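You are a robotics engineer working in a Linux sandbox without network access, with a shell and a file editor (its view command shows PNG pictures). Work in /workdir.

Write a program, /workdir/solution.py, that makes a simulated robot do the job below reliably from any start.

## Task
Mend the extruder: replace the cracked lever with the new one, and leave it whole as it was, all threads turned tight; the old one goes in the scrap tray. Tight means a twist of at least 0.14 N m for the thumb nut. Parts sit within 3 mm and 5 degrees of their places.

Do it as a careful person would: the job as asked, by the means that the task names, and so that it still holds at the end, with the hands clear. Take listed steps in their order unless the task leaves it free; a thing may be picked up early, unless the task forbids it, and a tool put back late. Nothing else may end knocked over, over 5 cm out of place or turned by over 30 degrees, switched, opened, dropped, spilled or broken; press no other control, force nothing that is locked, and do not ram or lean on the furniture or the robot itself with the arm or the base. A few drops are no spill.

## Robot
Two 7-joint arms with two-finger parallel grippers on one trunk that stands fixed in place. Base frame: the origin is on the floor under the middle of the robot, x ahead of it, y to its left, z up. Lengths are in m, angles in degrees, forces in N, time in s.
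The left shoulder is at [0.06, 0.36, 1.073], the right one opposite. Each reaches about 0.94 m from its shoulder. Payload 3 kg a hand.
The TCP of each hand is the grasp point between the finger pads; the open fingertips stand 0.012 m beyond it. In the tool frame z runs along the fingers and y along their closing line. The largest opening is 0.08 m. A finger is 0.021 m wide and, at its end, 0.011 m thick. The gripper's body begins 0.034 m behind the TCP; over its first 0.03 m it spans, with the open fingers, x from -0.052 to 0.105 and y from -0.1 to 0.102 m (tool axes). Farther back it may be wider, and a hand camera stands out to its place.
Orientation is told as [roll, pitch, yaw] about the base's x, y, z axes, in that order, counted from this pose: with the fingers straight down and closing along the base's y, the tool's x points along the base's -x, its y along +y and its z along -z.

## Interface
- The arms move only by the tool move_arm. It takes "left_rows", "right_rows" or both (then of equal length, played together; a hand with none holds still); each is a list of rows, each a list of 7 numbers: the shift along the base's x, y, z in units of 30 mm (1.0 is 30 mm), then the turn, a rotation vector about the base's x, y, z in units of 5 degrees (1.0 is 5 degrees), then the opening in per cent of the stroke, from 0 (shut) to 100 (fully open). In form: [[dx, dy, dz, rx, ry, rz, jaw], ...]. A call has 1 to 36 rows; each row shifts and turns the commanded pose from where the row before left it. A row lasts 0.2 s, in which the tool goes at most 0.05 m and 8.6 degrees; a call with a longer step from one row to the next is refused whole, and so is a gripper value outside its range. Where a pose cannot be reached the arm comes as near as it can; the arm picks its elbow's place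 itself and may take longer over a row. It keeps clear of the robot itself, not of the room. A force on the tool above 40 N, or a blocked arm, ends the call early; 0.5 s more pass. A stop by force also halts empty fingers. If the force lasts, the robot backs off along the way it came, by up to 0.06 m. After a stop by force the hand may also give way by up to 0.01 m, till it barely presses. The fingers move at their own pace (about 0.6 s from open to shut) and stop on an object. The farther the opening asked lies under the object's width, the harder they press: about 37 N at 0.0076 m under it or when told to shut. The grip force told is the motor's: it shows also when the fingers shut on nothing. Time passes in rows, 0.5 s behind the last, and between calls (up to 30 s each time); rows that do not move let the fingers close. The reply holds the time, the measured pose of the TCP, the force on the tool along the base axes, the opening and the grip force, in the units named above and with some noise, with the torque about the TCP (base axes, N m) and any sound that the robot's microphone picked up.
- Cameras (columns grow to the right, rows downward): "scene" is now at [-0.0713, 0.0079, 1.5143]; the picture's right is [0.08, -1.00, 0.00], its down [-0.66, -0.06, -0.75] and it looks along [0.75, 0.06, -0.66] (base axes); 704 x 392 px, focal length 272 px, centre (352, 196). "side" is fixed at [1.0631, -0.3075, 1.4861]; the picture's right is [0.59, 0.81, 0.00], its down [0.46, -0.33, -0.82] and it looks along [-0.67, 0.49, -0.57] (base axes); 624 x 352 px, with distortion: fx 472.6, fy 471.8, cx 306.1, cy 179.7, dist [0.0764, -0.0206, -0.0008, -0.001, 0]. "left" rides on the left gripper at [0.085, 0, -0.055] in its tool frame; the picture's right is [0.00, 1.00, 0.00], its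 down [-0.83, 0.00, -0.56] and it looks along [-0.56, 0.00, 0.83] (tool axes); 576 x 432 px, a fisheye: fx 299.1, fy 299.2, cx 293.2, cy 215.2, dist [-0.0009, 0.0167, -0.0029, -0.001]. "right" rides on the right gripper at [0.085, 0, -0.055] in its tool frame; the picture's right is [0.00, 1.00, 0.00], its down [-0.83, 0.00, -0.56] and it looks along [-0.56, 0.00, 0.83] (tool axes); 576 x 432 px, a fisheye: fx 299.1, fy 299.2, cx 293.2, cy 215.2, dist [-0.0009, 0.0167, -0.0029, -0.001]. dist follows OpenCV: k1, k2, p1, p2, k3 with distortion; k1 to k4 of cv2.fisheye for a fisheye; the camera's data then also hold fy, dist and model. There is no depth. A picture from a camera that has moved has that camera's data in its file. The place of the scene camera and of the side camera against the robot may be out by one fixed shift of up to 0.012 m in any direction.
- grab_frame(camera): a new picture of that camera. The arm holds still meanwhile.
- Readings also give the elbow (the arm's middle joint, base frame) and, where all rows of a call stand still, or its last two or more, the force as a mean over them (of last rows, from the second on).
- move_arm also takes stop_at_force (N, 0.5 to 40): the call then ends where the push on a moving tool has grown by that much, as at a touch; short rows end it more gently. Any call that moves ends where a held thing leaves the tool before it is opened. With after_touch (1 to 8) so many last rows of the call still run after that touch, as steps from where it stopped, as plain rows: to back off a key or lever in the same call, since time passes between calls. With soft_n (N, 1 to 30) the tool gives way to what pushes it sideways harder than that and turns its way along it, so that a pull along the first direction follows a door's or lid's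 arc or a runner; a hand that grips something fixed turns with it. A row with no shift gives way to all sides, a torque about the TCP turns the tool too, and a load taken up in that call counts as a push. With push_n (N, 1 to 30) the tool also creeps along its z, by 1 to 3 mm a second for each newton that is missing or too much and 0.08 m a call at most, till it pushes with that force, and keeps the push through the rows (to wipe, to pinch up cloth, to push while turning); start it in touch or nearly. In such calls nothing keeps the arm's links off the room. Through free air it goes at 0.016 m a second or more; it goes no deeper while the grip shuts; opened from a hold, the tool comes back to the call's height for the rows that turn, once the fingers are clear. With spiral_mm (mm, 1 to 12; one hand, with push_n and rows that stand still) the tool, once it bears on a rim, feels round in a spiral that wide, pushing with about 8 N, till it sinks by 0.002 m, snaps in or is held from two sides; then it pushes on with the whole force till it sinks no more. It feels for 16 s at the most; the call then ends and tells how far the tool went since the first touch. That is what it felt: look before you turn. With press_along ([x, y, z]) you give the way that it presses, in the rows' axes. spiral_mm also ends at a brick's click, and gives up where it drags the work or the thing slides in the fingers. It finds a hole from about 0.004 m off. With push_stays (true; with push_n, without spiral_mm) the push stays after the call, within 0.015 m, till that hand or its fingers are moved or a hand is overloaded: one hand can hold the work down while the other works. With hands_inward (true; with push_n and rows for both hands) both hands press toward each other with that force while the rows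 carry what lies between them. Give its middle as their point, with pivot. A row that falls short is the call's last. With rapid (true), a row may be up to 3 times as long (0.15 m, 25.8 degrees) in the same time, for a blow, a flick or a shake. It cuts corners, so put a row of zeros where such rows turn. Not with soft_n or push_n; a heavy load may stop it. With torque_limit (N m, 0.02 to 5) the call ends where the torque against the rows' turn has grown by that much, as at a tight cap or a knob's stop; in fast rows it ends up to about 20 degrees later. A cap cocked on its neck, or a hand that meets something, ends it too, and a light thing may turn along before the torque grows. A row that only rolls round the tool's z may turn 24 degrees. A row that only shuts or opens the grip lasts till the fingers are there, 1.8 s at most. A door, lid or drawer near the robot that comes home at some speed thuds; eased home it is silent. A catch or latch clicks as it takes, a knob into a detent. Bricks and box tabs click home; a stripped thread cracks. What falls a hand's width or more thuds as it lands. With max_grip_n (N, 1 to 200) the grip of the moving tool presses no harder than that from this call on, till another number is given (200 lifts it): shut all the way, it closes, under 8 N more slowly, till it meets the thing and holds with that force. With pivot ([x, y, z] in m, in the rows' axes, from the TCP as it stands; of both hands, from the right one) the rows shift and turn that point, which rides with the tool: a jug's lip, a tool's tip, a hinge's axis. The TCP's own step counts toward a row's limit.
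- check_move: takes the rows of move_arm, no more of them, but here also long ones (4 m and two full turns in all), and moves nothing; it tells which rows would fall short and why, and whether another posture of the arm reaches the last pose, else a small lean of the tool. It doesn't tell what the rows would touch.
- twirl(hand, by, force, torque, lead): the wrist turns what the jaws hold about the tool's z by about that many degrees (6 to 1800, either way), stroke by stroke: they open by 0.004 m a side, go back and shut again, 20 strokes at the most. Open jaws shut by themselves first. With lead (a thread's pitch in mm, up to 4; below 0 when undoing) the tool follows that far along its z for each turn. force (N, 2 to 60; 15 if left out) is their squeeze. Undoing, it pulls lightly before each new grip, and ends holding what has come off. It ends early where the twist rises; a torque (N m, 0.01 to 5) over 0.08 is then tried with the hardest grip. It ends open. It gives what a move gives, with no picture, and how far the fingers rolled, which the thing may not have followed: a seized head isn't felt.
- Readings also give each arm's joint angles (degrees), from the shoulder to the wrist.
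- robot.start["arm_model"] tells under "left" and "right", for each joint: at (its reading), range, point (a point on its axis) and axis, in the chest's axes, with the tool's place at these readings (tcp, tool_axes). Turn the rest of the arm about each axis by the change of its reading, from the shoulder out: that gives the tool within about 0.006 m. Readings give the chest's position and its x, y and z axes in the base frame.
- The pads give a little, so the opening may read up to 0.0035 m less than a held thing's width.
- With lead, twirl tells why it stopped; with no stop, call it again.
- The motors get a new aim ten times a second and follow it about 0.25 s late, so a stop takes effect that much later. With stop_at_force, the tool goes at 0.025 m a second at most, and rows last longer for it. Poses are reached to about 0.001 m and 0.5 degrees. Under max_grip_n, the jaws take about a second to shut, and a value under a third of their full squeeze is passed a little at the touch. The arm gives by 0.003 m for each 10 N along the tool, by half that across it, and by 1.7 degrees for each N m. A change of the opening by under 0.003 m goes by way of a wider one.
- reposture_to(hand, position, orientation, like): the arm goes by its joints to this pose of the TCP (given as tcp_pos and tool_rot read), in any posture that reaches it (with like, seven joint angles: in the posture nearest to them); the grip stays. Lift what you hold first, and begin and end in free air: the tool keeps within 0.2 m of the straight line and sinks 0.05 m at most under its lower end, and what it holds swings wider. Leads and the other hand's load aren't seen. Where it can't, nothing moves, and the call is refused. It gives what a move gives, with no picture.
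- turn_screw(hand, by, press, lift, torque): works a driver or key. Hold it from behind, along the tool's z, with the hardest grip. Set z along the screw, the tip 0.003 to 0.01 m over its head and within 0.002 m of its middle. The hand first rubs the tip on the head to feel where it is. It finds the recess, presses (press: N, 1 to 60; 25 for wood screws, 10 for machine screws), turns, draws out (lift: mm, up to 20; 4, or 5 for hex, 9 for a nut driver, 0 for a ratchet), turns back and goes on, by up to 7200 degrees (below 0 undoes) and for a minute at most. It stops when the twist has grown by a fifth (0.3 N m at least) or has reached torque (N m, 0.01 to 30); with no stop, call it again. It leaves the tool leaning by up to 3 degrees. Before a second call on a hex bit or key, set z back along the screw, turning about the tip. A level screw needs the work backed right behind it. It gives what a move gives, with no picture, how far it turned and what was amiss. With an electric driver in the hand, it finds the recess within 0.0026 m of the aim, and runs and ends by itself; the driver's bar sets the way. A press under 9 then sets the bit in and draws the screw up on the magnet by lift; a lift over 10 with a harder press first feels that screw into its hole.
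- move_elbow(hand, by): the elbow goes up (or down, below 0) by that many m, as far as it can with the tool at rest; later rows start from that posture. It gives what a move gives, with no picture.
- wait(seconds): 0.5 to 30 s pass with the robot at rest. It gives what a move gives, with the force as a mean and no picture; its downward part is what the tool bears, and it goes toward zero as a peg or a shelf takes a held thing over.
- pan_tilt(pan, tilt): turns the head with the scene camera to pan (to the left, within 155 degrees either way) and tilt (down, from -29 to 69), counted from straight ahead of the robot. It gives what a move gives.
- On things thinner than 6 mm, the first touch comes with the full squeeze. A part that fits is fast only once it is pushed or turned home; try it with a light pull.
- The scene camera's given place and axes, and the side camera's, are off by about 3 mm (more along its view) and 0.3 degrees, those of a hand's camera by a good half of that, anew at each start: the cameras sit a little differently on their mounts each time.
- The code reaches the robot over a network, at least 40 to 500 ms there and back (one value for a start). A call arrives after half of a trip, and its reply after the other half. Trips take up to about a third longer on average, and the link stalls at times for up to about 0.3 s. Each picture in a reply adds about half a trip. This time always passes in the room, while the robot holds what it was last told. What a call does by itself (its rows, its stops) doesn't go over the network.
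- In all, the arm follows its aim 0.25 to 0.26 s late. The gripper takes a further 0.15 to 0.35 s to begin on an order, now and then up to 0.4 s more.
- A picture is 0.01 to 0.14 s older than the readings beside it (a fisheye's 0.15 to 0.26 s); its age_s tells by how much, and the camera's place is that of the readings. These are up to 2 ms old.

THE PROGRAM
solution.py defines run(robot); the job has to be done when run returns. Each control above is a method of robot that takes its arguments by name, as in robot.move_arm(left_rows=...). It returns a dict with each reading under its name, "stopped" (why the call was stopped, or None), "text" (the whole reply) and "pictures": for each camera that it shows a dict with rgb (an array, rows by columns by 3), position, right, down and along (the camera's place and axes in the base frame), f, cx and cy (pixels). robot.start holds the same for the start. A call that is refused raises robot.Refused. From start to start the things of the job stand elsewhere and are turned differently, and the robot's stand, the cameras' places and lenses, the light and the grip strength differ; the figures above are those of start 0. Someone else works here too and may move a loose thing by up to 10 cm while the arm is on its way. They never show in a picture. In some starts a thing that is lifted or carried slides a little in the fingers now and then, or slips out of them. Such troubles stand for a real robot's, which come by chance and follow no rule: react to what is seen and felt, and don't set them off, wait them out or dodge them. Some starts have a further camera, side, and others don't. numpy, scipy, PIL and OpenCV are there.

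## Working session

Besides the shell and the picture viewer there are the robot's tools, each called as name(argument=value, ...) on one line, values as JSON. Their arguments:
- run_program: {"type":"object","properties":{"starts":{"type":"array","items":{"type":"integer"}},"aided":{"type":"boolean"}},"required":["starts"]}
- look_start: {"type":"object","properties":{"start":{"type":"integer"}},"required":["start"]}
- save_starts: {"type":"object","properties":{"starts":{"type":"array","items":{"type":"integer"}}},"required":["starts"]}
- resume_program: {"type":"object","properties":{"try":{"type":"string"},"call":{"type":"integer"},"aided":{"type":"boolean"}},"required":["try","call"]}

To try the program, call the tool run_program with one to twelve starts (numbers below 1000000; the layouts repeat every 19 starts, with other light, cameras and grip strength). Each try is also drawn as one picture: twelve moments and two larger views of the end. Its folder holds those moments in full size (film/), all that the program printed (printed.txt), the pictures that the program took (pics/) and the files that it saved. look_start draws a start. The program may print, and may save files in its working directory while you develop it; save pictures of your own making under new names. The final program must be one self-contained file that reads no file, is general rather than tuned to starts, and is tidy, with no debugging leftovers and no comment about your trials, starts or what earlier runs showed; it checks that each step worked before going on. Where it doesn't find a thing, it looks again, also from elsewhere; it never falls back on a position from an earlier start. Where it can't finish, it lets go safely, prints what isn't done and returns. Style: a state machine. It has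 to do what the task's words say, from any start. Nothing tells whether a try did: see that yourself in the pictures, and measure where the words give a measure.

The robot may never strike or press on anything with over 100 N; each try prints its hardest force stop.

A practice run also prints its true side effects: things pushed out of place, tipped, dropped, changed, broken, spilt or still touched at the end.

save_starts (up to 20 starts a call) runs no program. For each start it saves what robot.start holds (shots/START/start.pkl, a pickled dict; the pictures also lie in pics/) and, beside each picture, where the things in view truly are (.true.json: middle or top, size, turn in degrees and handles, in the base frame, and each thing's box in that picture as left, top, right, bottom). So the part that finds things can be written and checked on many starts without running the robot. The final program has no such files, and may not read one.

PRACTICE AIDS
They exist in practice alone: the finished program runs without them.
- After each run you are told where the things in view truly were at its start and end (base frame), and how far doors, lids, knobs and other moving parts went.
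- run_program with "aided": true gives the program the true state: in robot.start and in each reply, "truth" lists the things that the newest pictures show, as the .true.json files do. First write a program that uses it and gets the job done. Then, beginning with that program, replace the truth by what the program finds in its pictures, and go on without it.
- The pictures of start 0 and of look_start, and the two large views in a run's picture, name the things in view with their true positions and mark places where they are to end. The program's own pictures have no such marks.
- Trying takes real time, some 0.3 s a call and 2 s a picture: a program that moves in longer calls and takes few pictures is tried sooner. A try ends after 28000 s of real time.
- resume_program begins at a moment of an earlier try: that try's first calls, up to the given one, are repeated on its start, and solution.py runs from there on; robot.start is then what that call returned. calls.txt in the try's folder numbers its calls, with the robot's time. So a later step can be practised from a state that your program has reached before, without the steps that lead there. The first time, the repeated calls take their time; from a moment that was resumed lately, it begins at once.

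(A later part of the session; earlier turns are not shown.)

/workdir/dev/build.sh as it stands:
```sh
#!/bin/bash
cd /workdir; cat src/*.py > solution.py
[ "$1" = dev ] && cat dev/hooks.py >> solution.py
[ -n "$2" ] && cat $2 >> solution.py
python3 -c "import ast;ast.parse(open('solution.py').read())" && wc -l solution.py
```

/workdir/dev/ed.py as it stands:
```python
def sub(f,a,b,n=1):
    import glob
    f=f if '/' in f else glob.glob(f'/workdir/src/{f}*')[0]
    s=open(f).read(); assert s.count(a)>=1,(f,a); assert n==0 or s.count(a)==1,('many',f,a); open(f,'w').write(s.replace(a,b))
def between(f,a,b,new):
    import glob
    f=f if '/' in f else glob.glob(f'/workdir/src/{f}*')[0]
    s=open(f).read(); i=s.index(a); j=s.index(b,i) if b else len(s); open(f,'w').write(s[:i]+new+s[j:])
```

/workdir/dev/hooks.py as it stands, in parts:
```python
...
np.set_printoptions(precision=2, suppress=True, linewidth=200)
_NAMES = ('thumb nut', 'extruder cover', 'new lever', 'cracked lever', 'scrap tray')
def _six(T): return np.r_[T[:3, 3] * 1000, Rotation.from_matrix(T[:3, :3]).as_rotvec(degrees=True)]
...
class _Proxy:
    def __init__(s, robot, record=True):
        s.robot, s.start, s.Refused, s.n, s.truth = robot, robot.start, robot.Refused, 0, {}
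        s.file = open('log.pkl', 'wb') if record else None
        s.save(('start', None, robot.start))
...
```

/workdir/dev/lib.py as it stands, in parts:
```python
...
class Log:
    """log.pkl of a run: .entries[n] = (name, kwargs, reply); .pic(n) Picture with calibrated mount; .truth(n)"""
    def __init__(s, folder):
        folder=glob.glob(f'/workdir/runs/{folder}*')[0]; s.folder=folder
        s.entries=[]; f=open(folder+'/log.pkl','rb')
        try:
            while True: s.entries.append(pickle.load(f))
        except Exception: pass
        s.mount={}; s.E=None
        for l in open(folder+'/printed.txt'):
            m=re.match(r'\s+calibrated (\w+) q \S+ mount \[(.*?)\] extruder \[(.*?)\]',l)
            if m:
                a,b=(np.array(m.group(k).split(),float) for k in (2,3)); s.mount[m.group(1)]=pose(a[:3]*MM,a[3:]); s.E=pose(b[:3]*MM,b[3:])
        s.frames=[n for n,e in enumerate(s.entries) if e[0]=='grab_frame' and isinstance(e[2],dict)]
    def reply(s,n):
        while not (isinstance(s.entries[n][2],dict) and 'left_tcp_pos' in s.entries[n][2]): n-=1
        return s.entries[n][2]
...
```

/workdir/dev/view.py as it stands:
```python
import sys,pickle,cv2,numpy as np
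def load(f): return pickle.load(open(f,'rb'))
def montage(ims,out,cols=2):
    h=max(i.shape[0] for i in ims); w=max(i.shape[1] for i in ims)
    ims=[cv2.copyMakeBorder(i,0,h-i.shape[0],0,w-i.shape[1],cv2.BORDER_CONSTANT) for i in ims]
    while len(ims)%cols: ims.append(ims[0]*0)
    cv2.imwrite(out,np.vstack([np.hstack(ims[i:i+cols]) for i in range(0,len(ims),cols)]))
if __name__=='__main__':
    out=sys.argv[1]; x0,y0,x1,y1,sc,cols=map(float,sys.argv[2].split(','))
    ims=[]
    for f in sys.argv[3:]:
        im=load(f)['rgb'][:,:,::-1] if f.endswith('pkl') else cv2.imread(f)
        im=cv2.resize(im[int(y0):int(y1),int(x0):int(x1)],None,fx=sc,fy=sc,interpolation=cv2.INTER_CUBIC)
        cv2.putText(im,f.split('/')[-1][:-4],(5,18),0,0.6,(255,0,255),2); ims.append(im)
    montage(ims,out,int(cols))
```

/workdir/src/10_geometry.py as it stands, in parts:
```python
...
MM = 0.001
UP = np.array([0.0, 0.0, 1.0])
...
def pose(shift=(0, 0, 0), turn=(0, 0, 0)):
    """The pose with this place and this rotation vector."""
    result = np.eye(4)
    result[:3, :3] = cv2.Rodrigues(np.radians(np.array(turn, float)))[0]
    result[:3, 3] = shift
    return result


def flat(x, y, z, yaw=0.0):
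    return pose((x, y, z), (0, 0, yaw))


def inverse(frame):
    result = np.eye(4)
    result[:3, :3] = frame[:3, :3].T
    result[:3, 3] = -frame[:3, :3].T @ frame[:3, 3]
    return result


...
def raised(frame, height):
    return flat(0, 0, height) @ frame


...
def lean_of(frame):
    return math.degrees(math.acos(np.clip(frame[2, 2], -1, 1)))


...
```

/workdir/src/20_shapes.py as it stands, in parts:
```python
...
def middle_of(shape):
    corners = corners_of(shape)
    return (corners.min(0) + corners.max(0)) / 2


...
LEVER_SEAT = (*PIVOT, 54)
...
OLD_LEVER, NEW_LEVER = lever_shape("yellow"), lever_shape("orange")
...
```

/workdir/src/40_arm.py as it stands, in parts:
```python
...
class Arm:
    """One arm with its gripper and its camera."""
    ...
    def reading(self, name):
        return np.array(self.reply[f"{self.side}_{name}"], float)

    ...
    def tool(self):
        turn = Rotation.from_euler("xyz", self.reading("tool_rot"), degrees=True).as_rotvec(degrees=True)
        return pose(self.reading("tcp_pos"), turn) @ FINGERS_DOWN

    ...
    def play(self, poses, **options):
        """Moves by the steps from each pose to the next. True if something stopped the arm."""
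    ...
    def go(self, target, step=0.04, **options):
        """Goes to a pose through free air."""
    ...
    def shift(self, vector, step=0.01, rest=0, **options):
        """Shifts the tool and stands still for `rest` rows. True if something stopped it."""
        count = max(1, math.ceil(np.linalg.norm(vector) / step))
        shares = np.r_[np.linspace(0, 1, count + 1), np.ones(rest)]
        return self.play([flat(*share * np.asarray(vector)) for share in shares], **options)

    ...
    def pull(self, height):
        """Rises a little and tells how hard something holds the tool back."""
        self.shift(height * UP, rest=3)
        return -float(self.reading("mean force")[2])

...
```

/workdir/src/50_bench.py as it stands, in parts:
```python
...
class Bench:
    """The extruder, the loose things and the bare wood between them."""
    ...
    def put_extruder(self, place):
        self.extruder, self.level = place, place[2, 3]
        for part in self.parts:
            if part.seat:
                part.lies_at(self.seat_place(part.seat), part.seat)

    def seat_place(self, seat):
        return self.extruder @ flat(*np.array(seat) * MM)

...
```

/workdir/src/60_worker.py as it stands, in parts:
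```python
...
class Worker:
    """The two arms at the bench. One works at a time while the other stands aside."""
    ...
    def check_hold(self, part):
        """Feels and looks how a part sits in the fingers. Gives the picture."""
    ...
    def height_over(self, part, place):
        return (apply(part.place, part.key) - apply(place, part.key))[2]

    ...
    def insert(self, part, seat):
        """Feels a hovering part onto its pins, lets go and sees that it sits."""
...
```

```bash
cd /workdir && cat > dev/t13.py <<'EOF'
import sys; sys.path.insert(0,'dev')
from lib import *
import re
for f in sorted(sum((glob.glob('runs/'+a+'*/') for a in sys.argv[1:]),[])):
    f=f+('trace.txt' if os.path.exists(f+'trace.txt') else 'printed.txt')
    E=None; last=None; out=[]
    for l in open(f):
        m=re.match(r'\s+calibrated (\w+) q \S+ mount \[(.*?)\] extruder \[(.*?)\]',l)
        if m: b=np.array(m.group(3).split(),float); E=pose(b[:3]*MM,b[3:])
        m=re.match(r'\s+fit (\S+) (\w+) q (\S+) at \[(.*?)\] yaw (\S+) lean (\S+)',l)
        if m and m.group(2) in('orange','yellow'):
            who=m.group(1)
            if who==last and who.startswith('check'): continue
            last=who
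            c=np.array(m.group(4).split(),float)*MM; P=flat(*c,float(m.group(5)))@flat(*-middle_of(NEW_LEVER))
            h=(inverse(E)@P)[:3,3]*1000
            if abs(h[0]+21)<5 and abs(h[1]-15)<5 and h[2]>50: out.append(f'{m.group(2)[0]}{who.split("<")[1][:3]}({h[0]+20:.1f},{h[1]-15:.1f},{h[2]-54:.0f})')
        elif l.startswith('#'): last=None
    print(f[5:16],' '.join(out))
EOF
python3 dev/t13.py 015; grep -n -A32 "check_hold<hover<fit orange" runs/015_start33/printed.txt | sed -n 1,60p | cut -c1-230
```

```text
015_start21 ysig(-0.0,0.2,0) ohov(-0.2,-1.1,26) oins(0.2,0.3,12) oins(-0.3,0.4,13) oins(-0.7,0.6,13) oins(-0.7,-1.8,14) oins(0.5,-0.0,12) oins(-1.0,-0.8,14) oins(0.4,-0.3,9) oins(0.3,0.5,5) ohov(-0.6,-0.2,25) oins(0.7,-0.2,12) oins(-0.4,0.1,13) oins(-1.4,0.4,14) oins(0.4,0.1,12) oins(0.2,0.1,2) oins(-0.4,-0.1,1)
015_start23 ysig(-1.4,0.3,0)
015_start24 ysig(-0.1,-0.2,0)
015_start27 
015_start28 ysig(-0.0,0.1,0) ohov(0.4,0.2,26) oins(-0.3,0.0,1) oins(-0.4,0.1,1)
015_start29 ysig(-0.2,0.4,0) ohov(-0.3,0.3,25) oins(-0.6,-0.3,1) oins(-0.8,-0.1,1)
015_start30 ysig(0.4,0.0,0) ohov(-0.1,0.0,25) oins(-0.1,0.3,1) oins(-0.3,0.1,1)
015_start32 ysig(0.2,0.4,0) ohov(-0.3,0.8,25) oins(0.0,0.2,1) oins(-0.3,0.3,1)
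015_start33 ysig(-0.1,0.5,0) ohov(-0.5,0.2,26) oins(2.0,-0.7,15) oins(0.9,0.4,14) oins(-1.8,-0.0,14) oins(-0.5,-0.1,8) oins(-0.7,0.3,11) oins(-1.2,-0.7,15) oins(1.6,-0.1,14) oins(1.6,2.3,14) ohov(0.4,0.2,26) oins(-1.3,0.1,14) oins(0.1,-0.1,13) oins(-1.1,1.0,14) oins(0.3,-0.6,14) oins(-0.2,0.2,12) oins(-0.2,0.1,9) oins(1.8,-0.7,14) oins(-0.4,0.4,1) oins(-0.1,0.4,1)
015_start35 ysig(0.1,0.4,-0) ohov(1.6,0.1,26) ohov(0.3,0.1,25) oins(0.4,0.3,12) oins(-0.1,-0.1,12) oins(0.2,0.7,10) oins(-0.3,-0.7,13) oins(0.3,0.2,1) oins(0.3,0.2,0)
015_start36 ysig(0.2,-0.1,0)
015_start37 ysig(0.1,0.3,0) ohov(0.3,1.3,26) oins(-0.4,0.1,7) oins(-0.6,0.1,5) oins(-0.7,0.6,13) oins(-1.2,-1.5,14) oins(-0.2,0.4,7) oins(-0.9,0.3,12) oins(-0.4,0.2,12) oins(-0.2,0.3,8) ohov(-0.1,1.3,26) oins(0.2,-0.4,13) oins(-0.7,1.0,13) oins(-0.6,-0.1,13) oins(-0.3,-0.0,10) oins(-0.7,0.4,1) oins(-0.7,0.6,1)
240:   fit check_hold<hover<fit orange q 0.80 at [592.09  -8.87 986.74] yaw -135.3 lean 1.0 moved [ 0.26  0.44  0.19 -0.   -0.75 -0.05]
241:   fit check_hold<hover<fit orange q 0.82 at [591.97  -8.99 986.56] yaw -135.3 lean 2.0 moved [ 0.23  0.41 -0.21 -0.02 -1.73  0.01]
242-#200 318.3 L go<lower_onto<insert n3 d[ -0.39  -0.52 -10.66] r0 | [569.4 -35.3 982.5] [0.1, 0.7, -135.3] F[-0.6, 0.1, 0.7] T0.0 g9.5/44 j3 25 j7 -90
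243-#201 319.3 L shift<align<lower_onto n2 d[-1.05  0.75  0.  ] r0 | [568.7 -34.1 982.8] [0.2, 0.7, -135.2] F[0.8, 0.5, -0.4] T-0.04 g9.5/43 j3 25 j7 -90
244-#202 320.3 L shift<align<lower_onto n2 d[-0.27 -0.53  0.  ] r0 | [568.7 -35.4 983.7] [0.1, 0.7, -135.3] F[0.7, 0.3, 0.0] T-0.01 g9.5/44 j3 25 j7 -90
245-#203 321.3 L shift<align<lower_onto n2 d[-0.35  0.85  0.  ] r0 | [567.8 -34.1 982.7] [0.1, 0.7, -135.2] F[0.0, -0.4, 0.1] T0.02 g9.5/43 j3 25 j7 -90
246-#204 322.3 L shift<align<lower_onto n2 d[ 0.64 -0.54  0.  ] r0 | [566.6 -34.9 983.7] [0.1, 0.7, -135.3] F[0.5, 0.7, 1.3] T0.03 g9.5/43 j3 25 j7 -90
247-#205 323.5 L shift<lower_onto<insert n15 d[  0.    0.  -17.3] r0 | [567.7 -34.6 982.1] [0.1, 0.9, -135.3] F[0.9, 0.1, 0.8] T-0.02 g9.5/43 j3 25 j7 -89 STOP stopped in row 3 (left hand): the force on the tool changed by as much
248-      TRUE new lever ((0.591, -0.009, 0.974), -135.0, 1)
249-#206 324.5 L shift<lower_onto<insert n14 d[  0.     0.   -15.95] r0 | [567.4 -34.4 982.3] [0.2, 0.9, -135.4] F[3.0, 0.1, 1.0] T-0.13 g9.5/43 j3 25 j7 -90 STOP stopped in row 2 (left hand): the force on the tool changed by as m
250-#208  L look<check_hold<insert
251-      TRUE new lever ((0.589, -0.01, 0.974), -135.0, 1)
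252-   fit check_hold<insert<fit orange q 0.79 at [589.67 -10.09 975.46] yaw -135.2 lean 0.3 moved [ 0.03 -0.09 -0.21  0.01 -0.32  0.06]
253-   fit check_hold<insert<fit orange q 0.80 at [589.63 -10.12 975.55] yaw -135.2 lean 0.8 moved [ 0.05 -0.11 -0.59 -0.03 -0.81  0.08]
254-#209 326.9 L shift<insert<fit n1 d[0.   0.   2.37] r0 | [566.3 -35.5 984.1] [0.1, 0.7, -135.2] F[0.3, -0.6, -0.2] T0.01 g9.5/43 j3 25 j7 -89
255-#210 327.8 L go<lower_onto<insert n1 d[ 2.25  0.7  -0.46] r0 | [569.2 -35.4 984.2] [-0.2, 1.0, -134.8] F[0.3, 1.3, -0.2] T-0.01 g9.5/43 j3 25 j7 -89
256-#211 328.7 L shift<align<lower_onto n2 d[-0.35  0.32  0.  ] r0 | [568.2 -35.3 984.5] [-0.2, 1.0, -134.7] F[0.4, 0.3, -0.9] T0.04 g9.5/43 j3 25 j7 -89
257-#212 329.8 L shift<align<lower_onto n2 d[0.74 0.13 0.  ] r0 | [569.3 -34.2 984.1] [-0.2, 1.0, -134.7] F[1.6, 0.2, 0.0] T-0.01 g9.5/43 j3 25 j7 -89
258-#213 330.7 L shift<align<lower_onto n2 d[-0.36 -0.97  0.  ] r0 | [569.3 -34.3 984.2] [-0.2, 1.0, -134.7] F[0.7, 0.1, 0.6] T0.02 g9.5/43 j3 25 j7 -89
259-#214 331.7 L shift<align<lower_onto n2 d[-0.36 -0.87  0.  ] r0 | [568.2 -36.4 983.9] [-0.2, 1.0, -134.8] F[-0.4, -0.3, 0.5] T-0.01 g9.5/43 j3 25 j7 -89
260-#215 333.0 L shift<lower_onto<insert n15 d[  0.     0.   -17.68] r0 | [568.6 -35.5 982.2] [-0.2, 1.0, -134.7] F[0.4, 0.0, -0.2] T0.04 g9.5/42 j3 25 j7 -89 STOP stopped in row 3 (left hand): the force on the tool changed by as 
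261-      TRUE new lever ((0.591, -0.01, 0.974), -135.0, 1)
262-#216 334.5 L shift<lower_onto<insert n14 d[  0.     0.   -15.98] r0 | [569.2 -35.5 980.8] [-0.2, 1.1, -134.8] F[0.6, 0.3, 0.3] T-0.03 g9.5/43 j3 25 j7 -89 STOP stopped in row 4 (left hand): the force on the tool changed by as 
263-      TRUE new lever ((0.592, -0.01, 0.973), -135.0, 1)
264-#217 335.4 L shift<lower_onto<insert n13 d[  0.     0.   -14.71] r0 | [568.9 -35.7 981.2] [-0.2, 1.1, -134.8] F[0.5, -0.1, 0.6] T-0.04 g9.5/43 j3 25 j7 -89 STOP stopped in row 2 (left hand): the force on the tool changed by as
265-      TRUE new lever ((0.591, -0.01, 0.973), -135.0, 1)
266-#219  L look<check_hold<insert
267-   fit check_hold<insert<fit orange q 0.80 at [591.53 -10.36 974.68] yaw -134.7 lean 0.2 moved [-0.3   0.14 -0.36  0.01 -0.14  0.11]
268-   fit check_hold<insert<fit orange q 0.80 at [591.53 -10.36 974.75] yaw -134.7 lean 0.3 moved [-0.27  0.12 -0.56 -0.04 -0.34  0.13]
269-#220 337.9 L shift<insert<fit n1 d[0.   0.   2.99] r0 | [568.1 -36.1 983.3] [-0.2, 1.0, -134.8] F[-0.5, -0.4, -0.4] T0.0 g9.5/43 j3 25 j7 -89
270-#221 338.7 L go<lower_onto<insert n1 d[ 1.57  1.61 -0.02] r-0 | [570.3 -34.7 982.9] [0.2, 1.3, -135.2] F[0.2, -0.2, 0.3] T-0.02 g9.5/43 j3 25 j7 -89
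271-#222 339.7 L shift<align<lower_onto n2 d[-0.89  0.44  0.  ] r0 | [569.2 -33.7 983.3] [0.2, 1.3, -135.2] F[0.1, 0.4, 0.7] T0.0 g9.5/43 j3 25 j7 -89
272-#223 340.7 L shift<align<lower_onto n2 d[ 0.21 -0.56  0.  ] r0 | [570.1 -34.9 983.7] [0.2, 1.3, -135.2] F[0.1, 0.2, -0.5] T0.01 g9.5/43 j3 25 j7 -89
273-#224 341.7 L shift<align<lower_onto n2 d[-0.69  0.64  0.  ] r0 | [569.  -33.9 983.8] [0.2, 1.4, -135.2] F[-0.5, 0.2, 0.1] T0.03 g9.5/43 j3 25 j7 -89
--
349:   fit check_hold<hover<fit orange q 0.82 at [591.49  -9.59 986.91] yaw -135.2 lean 0.1 moved [-0.29  0.09  0.08 -0.01 -0.11  0.03]
350:   fit check_hold<hover<fit orange q 0.82 at [591.48  -9.61 986.82] yaw -135.2 lean 0.1 moved [-0.3   0.09  0.11 -0.01 -0.2   0.03]
351-#279 397.5 L go<lower_onto<insert n3 d[  0.24   0.34 -10.22] r0 | [568.8 -35.3 983.9] [-0.3, 2.8, -134.6] F[-0.1, 0.3, 0.3] T0.01 g9.5/43 j3 25 j7 -87
352-#280 398.5 L shift<align<lower_onto n2 d[-0.37 -0.23  0.  ] r0 | [568.8 -35.3 984. ] [-0.4, 2.8, -134.6] F[0.2, 0.5, -0.3] T-0.03 g9.5/42 j3 25 j7 -87
353-#281 399.5 L shift<align<lower_onto n2 d[-0.35 -0.25  0.  ] r0 | [567.9 -35.3 984.3] [-0.3, 2.8, -134.6] F[0.1, -0.9, -0.6] T-0.02 g9.5/44 j3 25 j7 -87
354-#282 400.4 L shift<align<lower_onto n2 d[ 0.53 -0.23  0.  ] r0 | [567.7 -36.4 983.8] [-0.4, 2.8, -134.6] F[0.3, -0.1, -1.0] T0.01 g9.5/44 j3 25 j7 -87
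355-#283 401.4 L shift<align<lower_onto n2 d[0.75 0.85 0.  ] r0 | [569.3 -35.3 983.9] [-0.4, 2.8, -134.6] F[-0.6, 0.3, -0.7] T0.0 g9.5/43 j3 25 j7 -87
356-#284 402.8 L shift<lower_onto<insert n14 d[  0.     0.   -16.66] r0 | [569.1 -35.5 981.2] [-0.4, 2.8, -134.7] F[0.5, -1.3, 0.0] T0.03 g9.5/42 j3 25 j7 -87 STOP stopped in row 4 (left hand): the force on the tool changed by as 
357-      TRUE new lever ((0.592, -0.009, 0.972), -135.0, 1)
358-#285 404.1 L shift<lower_onto<insert n12 d[  0.     0.   -13.96] r0 | [568.8 -34.8 981.6] [-0.3, 3.0, -134.8] F[-0.2, 0.3, 0.4] T0.02 g9.5/43 j3 24 j7 -87 STOP stopped in row 3 (left hand): the force on the tool changed by as 
359-      TRUE new lever ((0.592, -0.009, 0.973), -135.0, 1)
360-#287  L look<check_hold<insert
361-      TRUE new lever ((0.592, -0.008, 0.973), -135.0, 1)
362-   fit check_hold<insert<fit orange q 0.81 at [592.73  -8.39 974.45] yaw -135.0 lean 0.2 moved [ 0.19  0.29 -0.09 -0.02  0.01  0.05]
363-   fit check_hold<insert<fit orange q 0.81 at [592.73  -8.39 974.48] yaw -135.0 lean 0.1 moved [ 0.2   0.29 -0.12 -0.04  0.    0.05]
364-#288 406.5 L shift<insert<fit n1 d[0.   0.   3.25] r0 | [569.  -34.  984.2] [-0.3, 3.0, -134.7] F[-0.3, 0.9, -0.4] T0.01 g9.5/43 j3 25 j7 -87
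365-#289 407.3 L go<lower_onto<insert n1 d[-1.4  -1.08 -0.02] r-0 | [567.6 -35.3 985.7] [0.1, 3.3, -135.2] F[1.0, -0.2, -0.5] T0.03 g9.5/43 j3 25 j7 -87
366-#290 408.3 L shift<align<lower_onto n2 d[-0.27  0.44  0.  ] r0 | [566.7 -35.4 985.6] [0.0, 3.2, -135.1] F[0.1, 0.1, 0.6] T0.01 g9.5/43 j3 25 j7 -87
367-#291 409.3 L shift<align<lower_onto n2 d[0.76 0.44 0.  ] r0 | [567.9 -34.2 984.2] [0.0, 3.2, -135.0] F[-0.4, -0.2, -0.8] T0.02 g9.5/43 j3 25 j7 -87
368-#292 410.3 L shift<align<lower_onto n2 d[-0.35 -0.85  0.  ] r0 | [567.7 -35.4 984.3] [0.0, 3.2, -135.1] F[0.0, -0.1, 0.4] T-0.02 g9.5/43 j3 25 j7 -87
369-#293 411.3 L shift<align<lower_onto n2 d[-0.24  0.44  0.  ] r0 | [567.7 -35.4 984.4] [0.0, 3.2, -135.1] F[0.4, -0.1, -0.4] T0.02 g9.5/43 j3 25 j7 -87
370-#294 412.8 L shift<lower_onto<insert n15 d[  0.     0.   -17.78] r0 | [567.8 -35.1 981.1] [0.0, 3.2, -135.1] F[0.1, -1.0, 0.4] T-0.01 g9.5/43 j3 25 j7 -87 STOP stopped in row 5 (left hand): the force on the tool changed by as 
371-      TRUE new lever ((0.591, -0.009, 0.972), -135.0, 1)
372-#295 414.1 L shift<lower_onto<insert n13 d[  0.     0.   -14.48] r0 | [567.7 -35.  980.7] [0.1, 3.4, -135.2] F[0.1, -0.7, 0.5] T0.02 g9.5/43 j3 24 j7 -87 STOP stopped in row 4 (left hand): the force on the tool changed by as m
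373-      TRUE new lever ((0.591, -0.009, 0.972), -135.0, 0)
```

```bash
cd /workdir && python3 - <<'EOF'
exec(open('dev/ed.py').read())
sub('/workdir/dev/hooks.py',"_NAMES = (","""_trace = open('trace.txt', 'w') if __name__ != '__main__' else None
_print = print
def _say(*a):
    _print(*a, file=_trace); _trace.flush()
def print(*a):
    _say(*a)
    if _sys._getframe(1).f_code.co_name in ('run', 'report') and not str(a[0])[:1] == '#' and str(a[0]).startswith(('Setback', 'Not', 'The ', 'TIME')): _print(str(a[0])[:110])
_NAMES = (""")
sub('/workdir/dev/lib.py',"for l in open(folder+'/printed.txt'):","for l in open(folder+('/trace.txt' if os.path.exists(folder+'/trace.txt') else '/printed.txt')):")
sub('/workdir/dev/lib.py',"folder=glob.glob(f'/workdir/runs/{folder}*')[0]","folder=sorted(glob.glob(f'/workdir/runs/{folder}*'))[0]")
EOF
sed -n 196,208p runs/015_start33/calls.txt | cut -c1-200; cat dev/e8.py | head -30
```

```text
196 314.3 s move_arm
197 315.5 s move_arm
198 316.6 s wait
199 316.6 s grab_frame
200 318.3 s move_arm
201 319.3 s move_arm
202 320.3 s move_arm
203 321.3 s move_arm
204 322.3 s move_arm
205 323.5 s move_arm
206 324.5 s move_arm
207 325.6 s wait
208 325.6 s grab_frame
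def run(robot):
    robot=_Proxy(robot,False); arm=Arm(robot,'left')
    for yaw,pitch in ((-17,22),(163,-22),(-17,0)):
      R=flat(0,0,0,yaw)@FINGERS_DOWN@pose(turn=(0,pitch,0))
      if R[0,2]<-0.01: R=flat(0,0,0,yaw)@FINGERS_DOWN@pose(turn=(0,-pitch,0))
      d=np.array([math.cos(-0.38),math.sin(-0.38),0])
      for want in (0.69,0.70,0.705,0.709,0.712,0.715,0.718):
        r=min(np.arange(0.6,1.0,0.0005),key=lambda r:abs(arm.posture(flat(*(arm.shoulder+d*r)[:2],1.04)@R)[1]-want))
        T=flat(*(arm.shoulder+d*r)[:2],1.04)@R
        arm.play(arm.path_to(T,0.02)); e1=(arm.tool-T)[:3,3]*1000
        arm.play(arm.path_to(T,0.02)); e2=(arm.tool-T)[:3,3]*1000
        print('RES',yaw,want,round(r,3),e1,e2,round(angle_between(arm.tool,T),1),arm.reading('joint angles'),arm.reading('wrist_force'))
```

```bash
cd /workdir && cat > dev/e9.py <<'EOF'
def run(robot):
    robot=_Proxy(robot,False); arm=Arm(robot,'left'); arm.opening=0
    E=flat(0.5954,0.0128,0.9,-135)
    import re
    b=Bench(E); w=Worker(robot); w.arms=[arm]; w.arm=arm; w.bench=b
    arm.mount=MOUNT; b.put_extruder(EXT)
    for p in b.parts: p.lost=True; p.seat=None
    lv=b.new_lever; lv.lost=False; lv.arm=arm; lv.width=0.0109
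    lv.held=inverse(arm.tool)@flat(0.59209,-0.00887,0.98674,-135.3)@flat(*-lv.middle)
    seat=b.seat_place(LEVER_SEAT)
    def state(tag):
        w.check_hold(lv); h=(inverse(seat)@lv.place)[:3,3]*1000
        _print(tag,h.round(1),'lean %.1f'%lean_of(lv.place),'pitch %.1f'%arm.reading('tool_rot')[1], arm.reading('mean force'))
    state('start')
    for push,off in ((2,(1.5,0)),(2,(0,1.5)),(3,(-1.5,0)),(3,(0,-1.5)),(4,(1,1)),(4,(-1,-1))):
        arm.go(raised(seat@flat(off[0]*MM,off[1]*MM,0),0.016)@inverse(lv.held),step=0.004)
        arm.shift(-0.006*UP,step=1.2*MM,stop_at_force=1.5)
        state(f'touch {off}')
        t=arm.reply['time_s']
        arm.play([np.eye(4)]*2,push_n=push,spiral_mm=3)
        _print('  push',push,'%.1fs'%(arm.reply['time_s']-t),str(arm.reply['stopped'])[:200], [l[:200] for l in arm.reply['text'].split('\n') if 'spiral' in l or 'felt' in l or 'touch' in l][:1])
        state('  after')
        arm.shift((0.018-w.height_over(lv,seat))*UP,step=0.003)
EOF
python3 - <<'EOF'
import sys; sys.path.insert(0,'/workdir/dev')
import os; os.chdir('/workdir')
from lib import *
L=Log('015_start33')
open('dev/e9.py','a').write(f"\nMOUNT=np.array({L.mount['left'].tolist()}); EXT=np.array({L.E.tolist()})\n")
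EOF
dev/build.sh dev dev/e9.py
```

```text
1729 solution.py
```

resume_program(try="015_start33", call=198, aided=true)

```text
start 33: the program crashed; ended at 320 s after 1 calls; force stops 0; side effects: sf arm is still touched; picture: runs/016_start33/film.png
truly, at the start (base frame, m): new lever middle [0.67, 0.124, 0.906], turned 31.0 degrees; extruder cover middle [0.595, 0.013, 0.975], turned -135.0 degrees; thumb nut middle [0.605, 0.045, 0.979], turned -135.0 degrees; thumb nut middle [0.563, 0.003, 0.979], turned -135.0 degrees; cracked lever middle [0.592, -0.009, 0.96], turned -135.0 degrees; scrap tray top [0.614, -0.138, 0.904], turned -117.0 degrees; glass cleaner bottle trigger middle [0.807, -0.452, 1.08], turned to -0.0 degrees (shut 0.0, open 20.0); glass cleaner bottle middle [0.82, -0.424, 1.012], turned 65.0 degrees; cleaning cloth middle [0.725, -0.261, 0.901]; scrap tray middle [0.614, -0.138, 0.911], turned -117.0 degrees; wing nut middle [0.943, -0.507, 1.117], turned -128.0 degrees; printed cube middle [0.76, -0.102, 0.91], turned 13.0 degrees; printed cube middle [0.803, -0.145, 0.91], turned 50.0 degrees; printed knob middle [0.866, -0.194, 0.913], turned 87.0 degrees; printed block middle [0.884, -0.318, 0.917], turned -135.0 degrees; wing nut middle [0.941, -0.553, 1.117], turned -144.0 degrees
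truly, at the end (base frame, m): new lever middle [0.593, -0.008, 0.986], turned -135.0 degrees; extruder cover middle [0.746, 0.066, 0.908], turned 30.0 degrees; thumb nut middle [0.474, -0.064, 0.906], turned 132.0 degrees; thumb nut middle [0.523, -0.11, 0.906], turned 163.0 degrees; cracked lever middle [0.612, -0.133, 0.91], turned -117.0 degrees; scrap tray top [0.614, -0.138, 0.904], turned -117.0 degrees; scrap tray middle [0.614, -0.138, 0.911], turned -117.0 degrees; printed cube middle [0.76, -0.102, 0.91], turned 13.0 degrees; printed cube middle [0.803, -0.145, 0.91], turned 50.0 degrees; sanding block middle [0.827, -0.078, 0.915], turned -55.0 degrees; cleaning cloth middle [0.725, -0.261, 0.901]; printed bracket middle [0.866, -0.01, 0.92], turned -61.0 degrees; printed knob middle [0.866, -0.194, 0.913], turned 87.0 degrees; printed bracket middle [0.926, -0.099, 0.92], turned -24.0 degrees; printed gear middle [0.916, 0.039, 0.904], turned -135.0 degrees; printed gear middle [0.958, -0.025, 0.904], turned -98.0 degrees
truly, parts that move: glass cleaner bottle trigger turns from 0 (shut) to 20 (open) degrees: -0 at the start, -0 to -0 on the way, -0 at the end
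Traceback (most recent call last):
  File "solution.py", line 1718, in run
    state('start')
    ~~~~~^^^^^^^^^
  File "solution.py", line 1716, in state
    w.check_hold(lv); h=(inverse(seat)@lv.place)[:3,3]*1000
    ~~~~~~~~~~~~^^^^
  File "solution.py", line 1159, in check_hold
    picture = arm.look()
  File "solution.py", line 723, in look
    self.reply = self.robot.wait(seconds=0.5)
                 ~~~~~~~~~~~~~~~^^^^^^^^^^^^^
  File "solution.py", line 1666, in call
    o = f'#{s.n} {r.get("time_s", "")} {side[0].upper()} {_stack()}'
                                        ~~~~^^^
TypeError: 'function' object is not subscriptable
```

```bash
cd /workdir && sed -i "s/s.file = open('log.pkl', 'wb') if record else None/s.side = 'left'; s.file = open('log.pkl', 'wb') if record else None/" dev/hooks.py && dev/build.sh dev dev/e9.py
```

```text
1729 solution.py
```

resume_program(try="015_start33", call=198, aided=true)

```text
start 33: the program ran to its end; ended at 411 s after 50 calls; force stops 0; side effects: sf arm is still touched; picture: runs/017_start33/film.png
truly, at the start (base frame, m): new lever middle [0.67, 0.124, 0.906], turned 31.0 degrees; extruder cover middle [0.595, 0.013, 0.975], turned -135.0 degrees; thumb nut middle [0.605, 0.045, 0.979], turned -135.0 degrees; thumb nut middle [0.563, 0.003, 0.979], turned -135.0 degrees; cracked lever middle [0.592, -0.009, 0.96], turned -135.0 degrees; scrap tray top [0.614, -0.138, 0.904], turned -117.0 degrees; glass cleaner bottle trigger middle [0.807, -0.452, 1.08], turned to -0.0 degrees (shut 0.0, open 20.0); glass cleaner bottle middle [0.82, -0.424, 1.012], turned 65.0 degrees; cleaning cloth middle [0.725, -0.261, 0.901]; scrap tray middle [0.614, -0.138, 0.911], turned -117.0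 degrees; wing nut middle [0.943, -0.507, 1.117], turned -128.0 degrees; printed cube middle [0.76, -0.102, 0.91], turned 13.0 degrees; printed cube middle [0.803, -0.145, 0.91], turned 50.0 degrees; printed knob middle [0.866, -0.194, 0.913], turned 87.0 degrees; printed block middle [0.884, -0.318, 0.917], turned -135.0 degrees; wing nut middle [0.941, -0.553, 1.117], turned -144.0 degrees
truly, at the end (base frame, m): new lever middle [0.592, -0.009, 0.977], turned -136.0 degrees; extruder cover middle [0.746, 0.066, 0.908], turned 30.0 degrees; drive gear middle [0.593, 0.016, 0.96], turned -135.0 degrees; thumb nut middle [0.474, -0.064, 0.906], turned 132.0 degrees; thumb nut middle [0.523, -0.11, 0.906], turned 163.0 degrees; cracked lever middle [0.612, -0.133, 0.91], turned -117.0 degrees; scrap tray top [0.614, -0.138, 0.904], turned -117.0 degrees; scrap tray middle [0.614, -0.138, 0.911], turned -117.0 degrees; printed cube middle [0.76, -0.102, 0.91], turned 13.0 degrees; printed cube middle [0.803, -0.145, 0.91], turned 50.0 degrees; sanding block middle [0.827, -0.078, 0.915], turned -55.0 degrees; cleaning cloth middle [0.725, -0.261, 0.901]; printed bracket middle [0.866, -0.01, 0.92], turned -61.0 degrees; printed knob middle [0.866, -0.194, 0.913], turned 87.0 degrees; printed gear middle [0.916, 0.039, 0.904], turned -135.0 degrees; printed block middle [0.884, -0.318, 0.917], turned -135.0 degrees
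truly, parts that move: glass cleaner bottle trigger turns from 0 (shut) to 20 (open) degrees: -0 at the start, -0 to -0 on the way, -0 at the end
start [-1.9  0.7 25.5] lean 0.4 pitch 0.2 [-0.16  0.01 -0.11]
touch (1.5, 0) [ 1.8  1.1 14.6] lean 0.3 pitch 0.3 [-0.12 -0.1   0.17]
  push 2 6.2s stopped in row 1 (left hand): it sank and bears again, or is held from two sides; the commanded pose is now the measured one ['the left tool went since the first touch: [0.0008, 0.0021, -0.0129]']
  after [-0.2  0.1  1.8] lean 0.3 pitch 0.4 [-0.21  0.12  0.5 ]
touch (0, 1.5) [-0.6  0.4 10.9] lean 0.3 pitch 0.6 [ 0.02 -0.1  -0.09]
  push 2 13.3s stopped in row 1 (left hand): it sank and bears again, or is held from two sides; the commanded pose is now the measured one ['the left tool went since the first touch: [-0.0004, -0.0006, -0.0025]']
  after [-0.4  0.5  2.3] lean 2.1 pitch 3.1 [-0.33  0.25  0.44]
touch (-1.5, 0) [-0.8  0.6 13.2] lean 0.1 pitch 1.0 [-0.92 -0.17  0.39]
  push 3 13.7s stopped in row 1 (left hand): it sank and bears again, or is held from two sides; the commanded pose is now the measured one ['the left tool went since the first touch: [-0.0011, 0.0008, -0.0017]']
  after [-0.6  0.4  1.5] lean 1.2 pitch 2.1 [-0.15  0.29 -0.04]
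touch (0, -1.5) [ 0.2 -2.8 14. ] lean 0.4 pitch 1.1 [ 0.09 -0.04  0.54]
  push 3 7.4s stopped in row 1 (left hand): it sank and bears again, or is held from two sides; the commanded pose is now the measured one ['the left tool went since the first touch: [0.0018, -0.0008, -0.013]']
  after [-0.3  0.4  1.5] lean 0.8 pitch 1.3 [-0.02  0.06  0.52]
touch (1, 1) [ 1.3  1.  14.3] lean 0.1 pitch 0.6 [0.2  0.22 0.1 ]
  push 4 4.7s stopped in row 1 (left hand): it sank and bears again, or is held from two sides; the commanded pose is now the measured one ['the left tool went since the first touch: [0.001, 0.0008, -0.0134]']
  after [-0.1  0.3  1.7] lean 1.0 pitch 1.5 [0.02 0.11 0.28]
touch (-1, -1) [-1.4 -1.1 14.2] lean 0.0 pitch 0.4 [ 0.01 -0.04  0.23]
  push 4 5.2s stopped in row 1 (left hand): it sank and bears again, or is held from two sides; the commanded pose is now the measured one ['the left tool went since the first touch: [-0.0006, -0.001, -0.0134]']
  after [-0.4  0.   1.8] lean 1.3 pitch 1.7 [-0.3  -0.1   0.16]
```

```bash
cd /workdir && wc -l src/* && cat src/00_head* src/10_geometry* src/20_shapes*
```

```text
    8 src/00_head.py
   86 src/10_geometry.py
  149 src/20_shapes.py
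  333 src/30_vision.py
  157 src/40_arm.py
  261 src/50_bench.py
  385 src/60_worker.py
  244 src/70_job.py
 1623 total
"""Mends the extruder: the cracked lever goes in the scrap tray and the new one takes its place.

The things are found by fitting their shapes to the hand cameras' pictures. A
state machine undoes the thumb nuts, lifts the cover, swaps the levers, refits
the cover and tightens the nuts. Each step is checked by sight or by feel; one
that did not work is taken up again from what is then seen.
"""

import collections
import enum
import functools
import heapq
import itertools
import math

import cv2
import numpy as np
from scipy.spatial import ConvexHull
from scipy.spatial.transform import Rotation

MM = 0.001
UP = np.array([0.0, 0.0, 1.0])
FINGERS_DOWN = np.diag([-1.0, 1.0, -1.0, 1.0])


# ---------------------------------------------------------------------------
# Poses (4 x 4 matrices; lengths in m, angles in degrees)
# ---------------------------------------------------------------------------

def pose(shift=(0, 0, 0), turn=(0, 0, 0)):
    """The pose with this place and this rotation vector."""
    result = np.eye(4)
    result[:3, :3] = cv2.Rodrigues(np.radians(np.array(turn, float)))[0]
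    result[:3, 3] = shift
    return result


def flat(x, y, z, yaw=0.0):
    return pose((x, y, z), (0, 0, yaw))


def inverse(frame):
    result = np.eye(4)
    result[:3, :3] = frame[:3, :3].T
    result[:3, 3] = -frame[:3, :3].T @ frame[:3, 3]
    return result


def apply(frame, points):
    return np.asarray(points, float) @ frame[:3, :3].T + frame[:3, 3]


def raised(frame, height):
    return flat(0, 0, height) @ frame


def unit(vectors):
    return vectors / np.maximum(np.linalg.norm(vectors, axis=-1, keepdims=True), 1e-12)


def wrap(angle):
    return (angle + 180) % 360 - 180


def yaw_of(frame):
    return math.degrees(math.atan2(frame[1, 0], frame[0, 0]))


def lean_of(frame):
    return math.degrees(math.acos(np.clip(frame[2, 2], -1, 1)))


def turn_between(start, end):
    """The rotation vector, in base axes, that turns one pose into the other."""
    return Rotation.from_matrix(end[:3, :3] @ start[:3, :3].T).as_rotvec(degrees=True)


def apart(first, second):
    """The level distance between two poses."""
    return float(np.linalg.norm(first[:2, 3] - second[:2, 3]))


def angle_between(start, end):
    return float(np.linalg.norm(turn_between(start, end)))


def about(point, turn):
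    """The motion that turns things about a point."""
    return flat(*point) @ pose(turn=turn) @ flat(*-np.asarray(point))


def ramp(value, low, high):
    return np.clip((value - low) / (high - low), 0, 1)


# ---------------------------------------------------------------------------
# Shapes: every thing is a few upright convex prisms (measures in mm)
# ---------------------------------------------------------------------------

def disc(x, y, radius, corners=24):
    angle = np.arange(corners) * 2 * np.pi / corners
    return np.stack([x + radius * np.cos(angle), y + radius * np.sin(angle)], 1)


def box(x0, x1, y0, y1, radius=0.0):
    """Points whose hull is a rectangle with rounded corners."""
    return np.vstack([disc(x, y, radius, 16) for x in (x0 + radius, x1 - radius) for y in (y0 + radius, y1 - radius)])


class Solid:
    """One convex piece. Only pieces with a colour are fitted to pictures."""

    colour = None

    def __init__(self, corners):
        self.corners = np.array(corners, float) * MM
        planes = np.unique(ConvexHull(self.corners).equations.round(6), axis=0)
        self.normals, self.offsets = planes[:, :3], -planes[:, 3]

    def entry(self, eye, rays):
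        """How far each ray goes before it enters the piece."""
        slope = rays @ self.normals.T
        slope[slope == 0] = 1e-12
        length = (self.offsets - self.normals @ eye) / slope
        near = np.where(slope < 0, length, 0).max(1)
        far = np.where(slope > 0, length, np.inf).min(1)
        return np.where(near < far, near, np.inf)

    def distance(self, points):
        """A lower bound of each point's distance, below zero inside."""
        return (points @ self.normals.T - self.offsets).max(1)


class Prism(Solid):
    """An upright piece, with round holes that are given by middle and radius."""

    def __init__(self, outline, z0, z1, colour=None, holes=()):
        outline = np.array(outline, float)
        outline = outline[cv2.convexHull(outline.astype(np.float32), returnPoints=False)[:, 0]]
        super().__init__([(x, y, z) for x, y in outline for z in (z0, z1)])
        self.outline, self.z0, self.z1 = outline * MM, z0 * MM, z1 * MM
        self.colour, self.holes = colour, np.array(holes, float).reshape(-1, 3) * MM
        self.edges = self._sample_edges()

    def _sample_edges(self):
        """Points on the edges, each with the normals of its two faces."""
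        samples, sides = [], np.roll(self.outline, -1, 0) - self.outline
        walls = unit(np.c_[sides[:, 1], -sides[:, 0], np.zeros(len(sides))])
        count = max(1, round((self.z1 - self.z0) / (2 * MM)))
        heights = self.z0 + (np.arange(count) + 0.5) / count * (self.z1 - self.z0)
        for index, (corner, side) in enumerate(zip(self.outline, sides)):
            count = max(1, round(np.linalg.norm(side) / (2 * MM)))
            for share in (np.arange(count) + 0.5) / count:
                x, y = corner + share * side
                samples.append(((x, y, self.z1), UP, walls[index]))
                samples.append(((x, y, self.z0), -UP, walls[index]))
            samples += [((*corner, z), walls[index - 1], walls[index]) for z in heights]
        return np.array(samples).transpose(1, 0, 2)

    def shifted(self, x, y, z):
        return Prism(self.outline / MM + (x, y), self.z0 / MM + z, self.z1 / MM + z,
                     self.colour, self.holes / MM + (x, y, 0))

    def rims(self, z):
        """Points round the holes at this height, with the ways into the holes."""
        ring = np.c_[disc(0, 0, 1, 16), np.zeros(16)]
        points = [(x, y, z) + radius * ring for x, y, radius in self.holes]
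        return np.reshape(points, (-1, 3)), np.tile(-ring, (len(self.holes), 1))


def corners_of(shape):
    return np.vstack([piece.corners for piece in shape])


def middle_of(shape):
    corners = corners_of(shape)
    return (corners.min(0) + corners.max(0)) / 2


def lying(shape, roll):
    """The place of a shape that rests on a level plane, rolled about its x, over the origin."""
    turned = pose(turn=(roll, 0, 0))
    corners = apply(turned, corners_of(shape))
    x, y, _ = apply(turned, middle_of(shape))
    return flat(-x, -y, -corners[:, 2].min()) @ turned


# The extruder's origin lies on the bench, under the middle of the cover.
STUDS = ((-30, -16), (30, -16))
PIVOT = (-20, 15)
NUT_SEATS = [(*stud, 73) for stud in STUDS]
COVER_SEAT = (0, 0, 67)
LEVER_SEAT = (*PIVOT, 54)

FRAME = [
    Prism(box(-55, 55, -45, 45, 5), 0, 6),
    Prism(box(-30, 30, -26, 26), 6, 48),
    Prism(box(-40, 40, -28, 28, 6), 48.3, 54, "green"),
    Prism(box(-37, -10, -2.5, 5.5), 54, 64, "green"),
    Prism(box(-45, -37, -2.5, 5.5), 55, 63),
    Prism(disc(0, -4, 6), 54, 66),
    Prism(box(17, 26, -8, 8), 54, 65),
    Prism(disc(21.5, 23.5, 2, 8), 54, 66),
    Prism(disc(*PIVOT, 2.5, 8), 54, 66),
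    *[Prism(disc(*stud, 5.8), 54, 67, "green") for stud in STUDS],
    *[Prism(disc(*stud, 2.3, 8), 67, 78) for stud in STUDS],
]
COVER = [
    Prism(box(-40, 40, -28, 28, 6), 0, 6, "green", [(0, -4, 7), *[(*stud, 3) for stud in STUDS]]),
    Prism(box(-17.8, 17.8, 8.2, 19.8), 6, 16.8, "green"),
]
NUT = [Prism(disc(0, 0, 9.85, 10), 0, 12, "grey", [(0, 0, 2.5)])]
TRAY = [Prism(box(-59.5, 59.5, -37.4, 37.4, 9.2), 4.4, 20.8, "red"), Prism(box(-50, 50, -28, 28), 0, 4)]
TRAY_HALF, TRAY_FLOOR = np.array([60, 37.5]) * MM, 4 * MM
TRAY_WALLS = [Prism(box(*side), 0, 22) for side in (
    (-60, -56, -37, 37), (56, 60, -37, 37), (-60, 60, -37.5, -33.5), (-60, 60, 33.5, 37.5))]


def lever_shape(colour):
    """Hub with its bore, bar and idler bearing; the origin is on the bore's axis."""
    return [Prism(disc(0, 0, 7.3), 0, 12, colour, [(0, 0, 3.1)]),
            Prism([*disc(78, 0, 5.45), (4, 5.45), (4, -5.45)], 0, 12, colour),
            Prism(disc(21, -5.3, 6.3), 3, 9, "grey")]


OLD_LEVER, NEW_LEVER = lever_shape("yellow"), lever_shape("orange")
EXTRUDER = FRAME + [piece.shifted(*seat) for shape, seat in (
    (COVER, COVER_SEAT), (OLD_LEVER, LEVER_SEAT), (NUT, NUT_SEATS[0]), (NUT, NUT_SEATS[1])) for piece in shape]

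# The hand, in the tool's axes: its body, its camera and the wrist.
HAND_BODY = [
    Solid([(side * x, y, z) for side in (1, -1) for x, y, z in (
        (33, -98, -34), (33, 98, -34), (44, -75, -42), (45, 0, -42),
        *[(x, y, z) for z in (-53, -120) for x, y in ((30, -107), (51, -78), (53, 10), (45, 75), (30, 104))])]),
    Prism(box(50, 106, -22, 22), -120, -36),
    Prism(disc(0, 0, 70, 8), -300, -100),
]


@functools.lru_cache(maxsize=None)
def finger_shape(gap_mm):
    profile = ((0, 12), (0, -9), (8, -34), (27, -34), (27, -22), (13.5, 12))
    return [Solid([(x, side * (gap_mm / 2 + y), z) for x in (-10.5, 10.5) for y, z in profile]) for side in (1, -1)]
```

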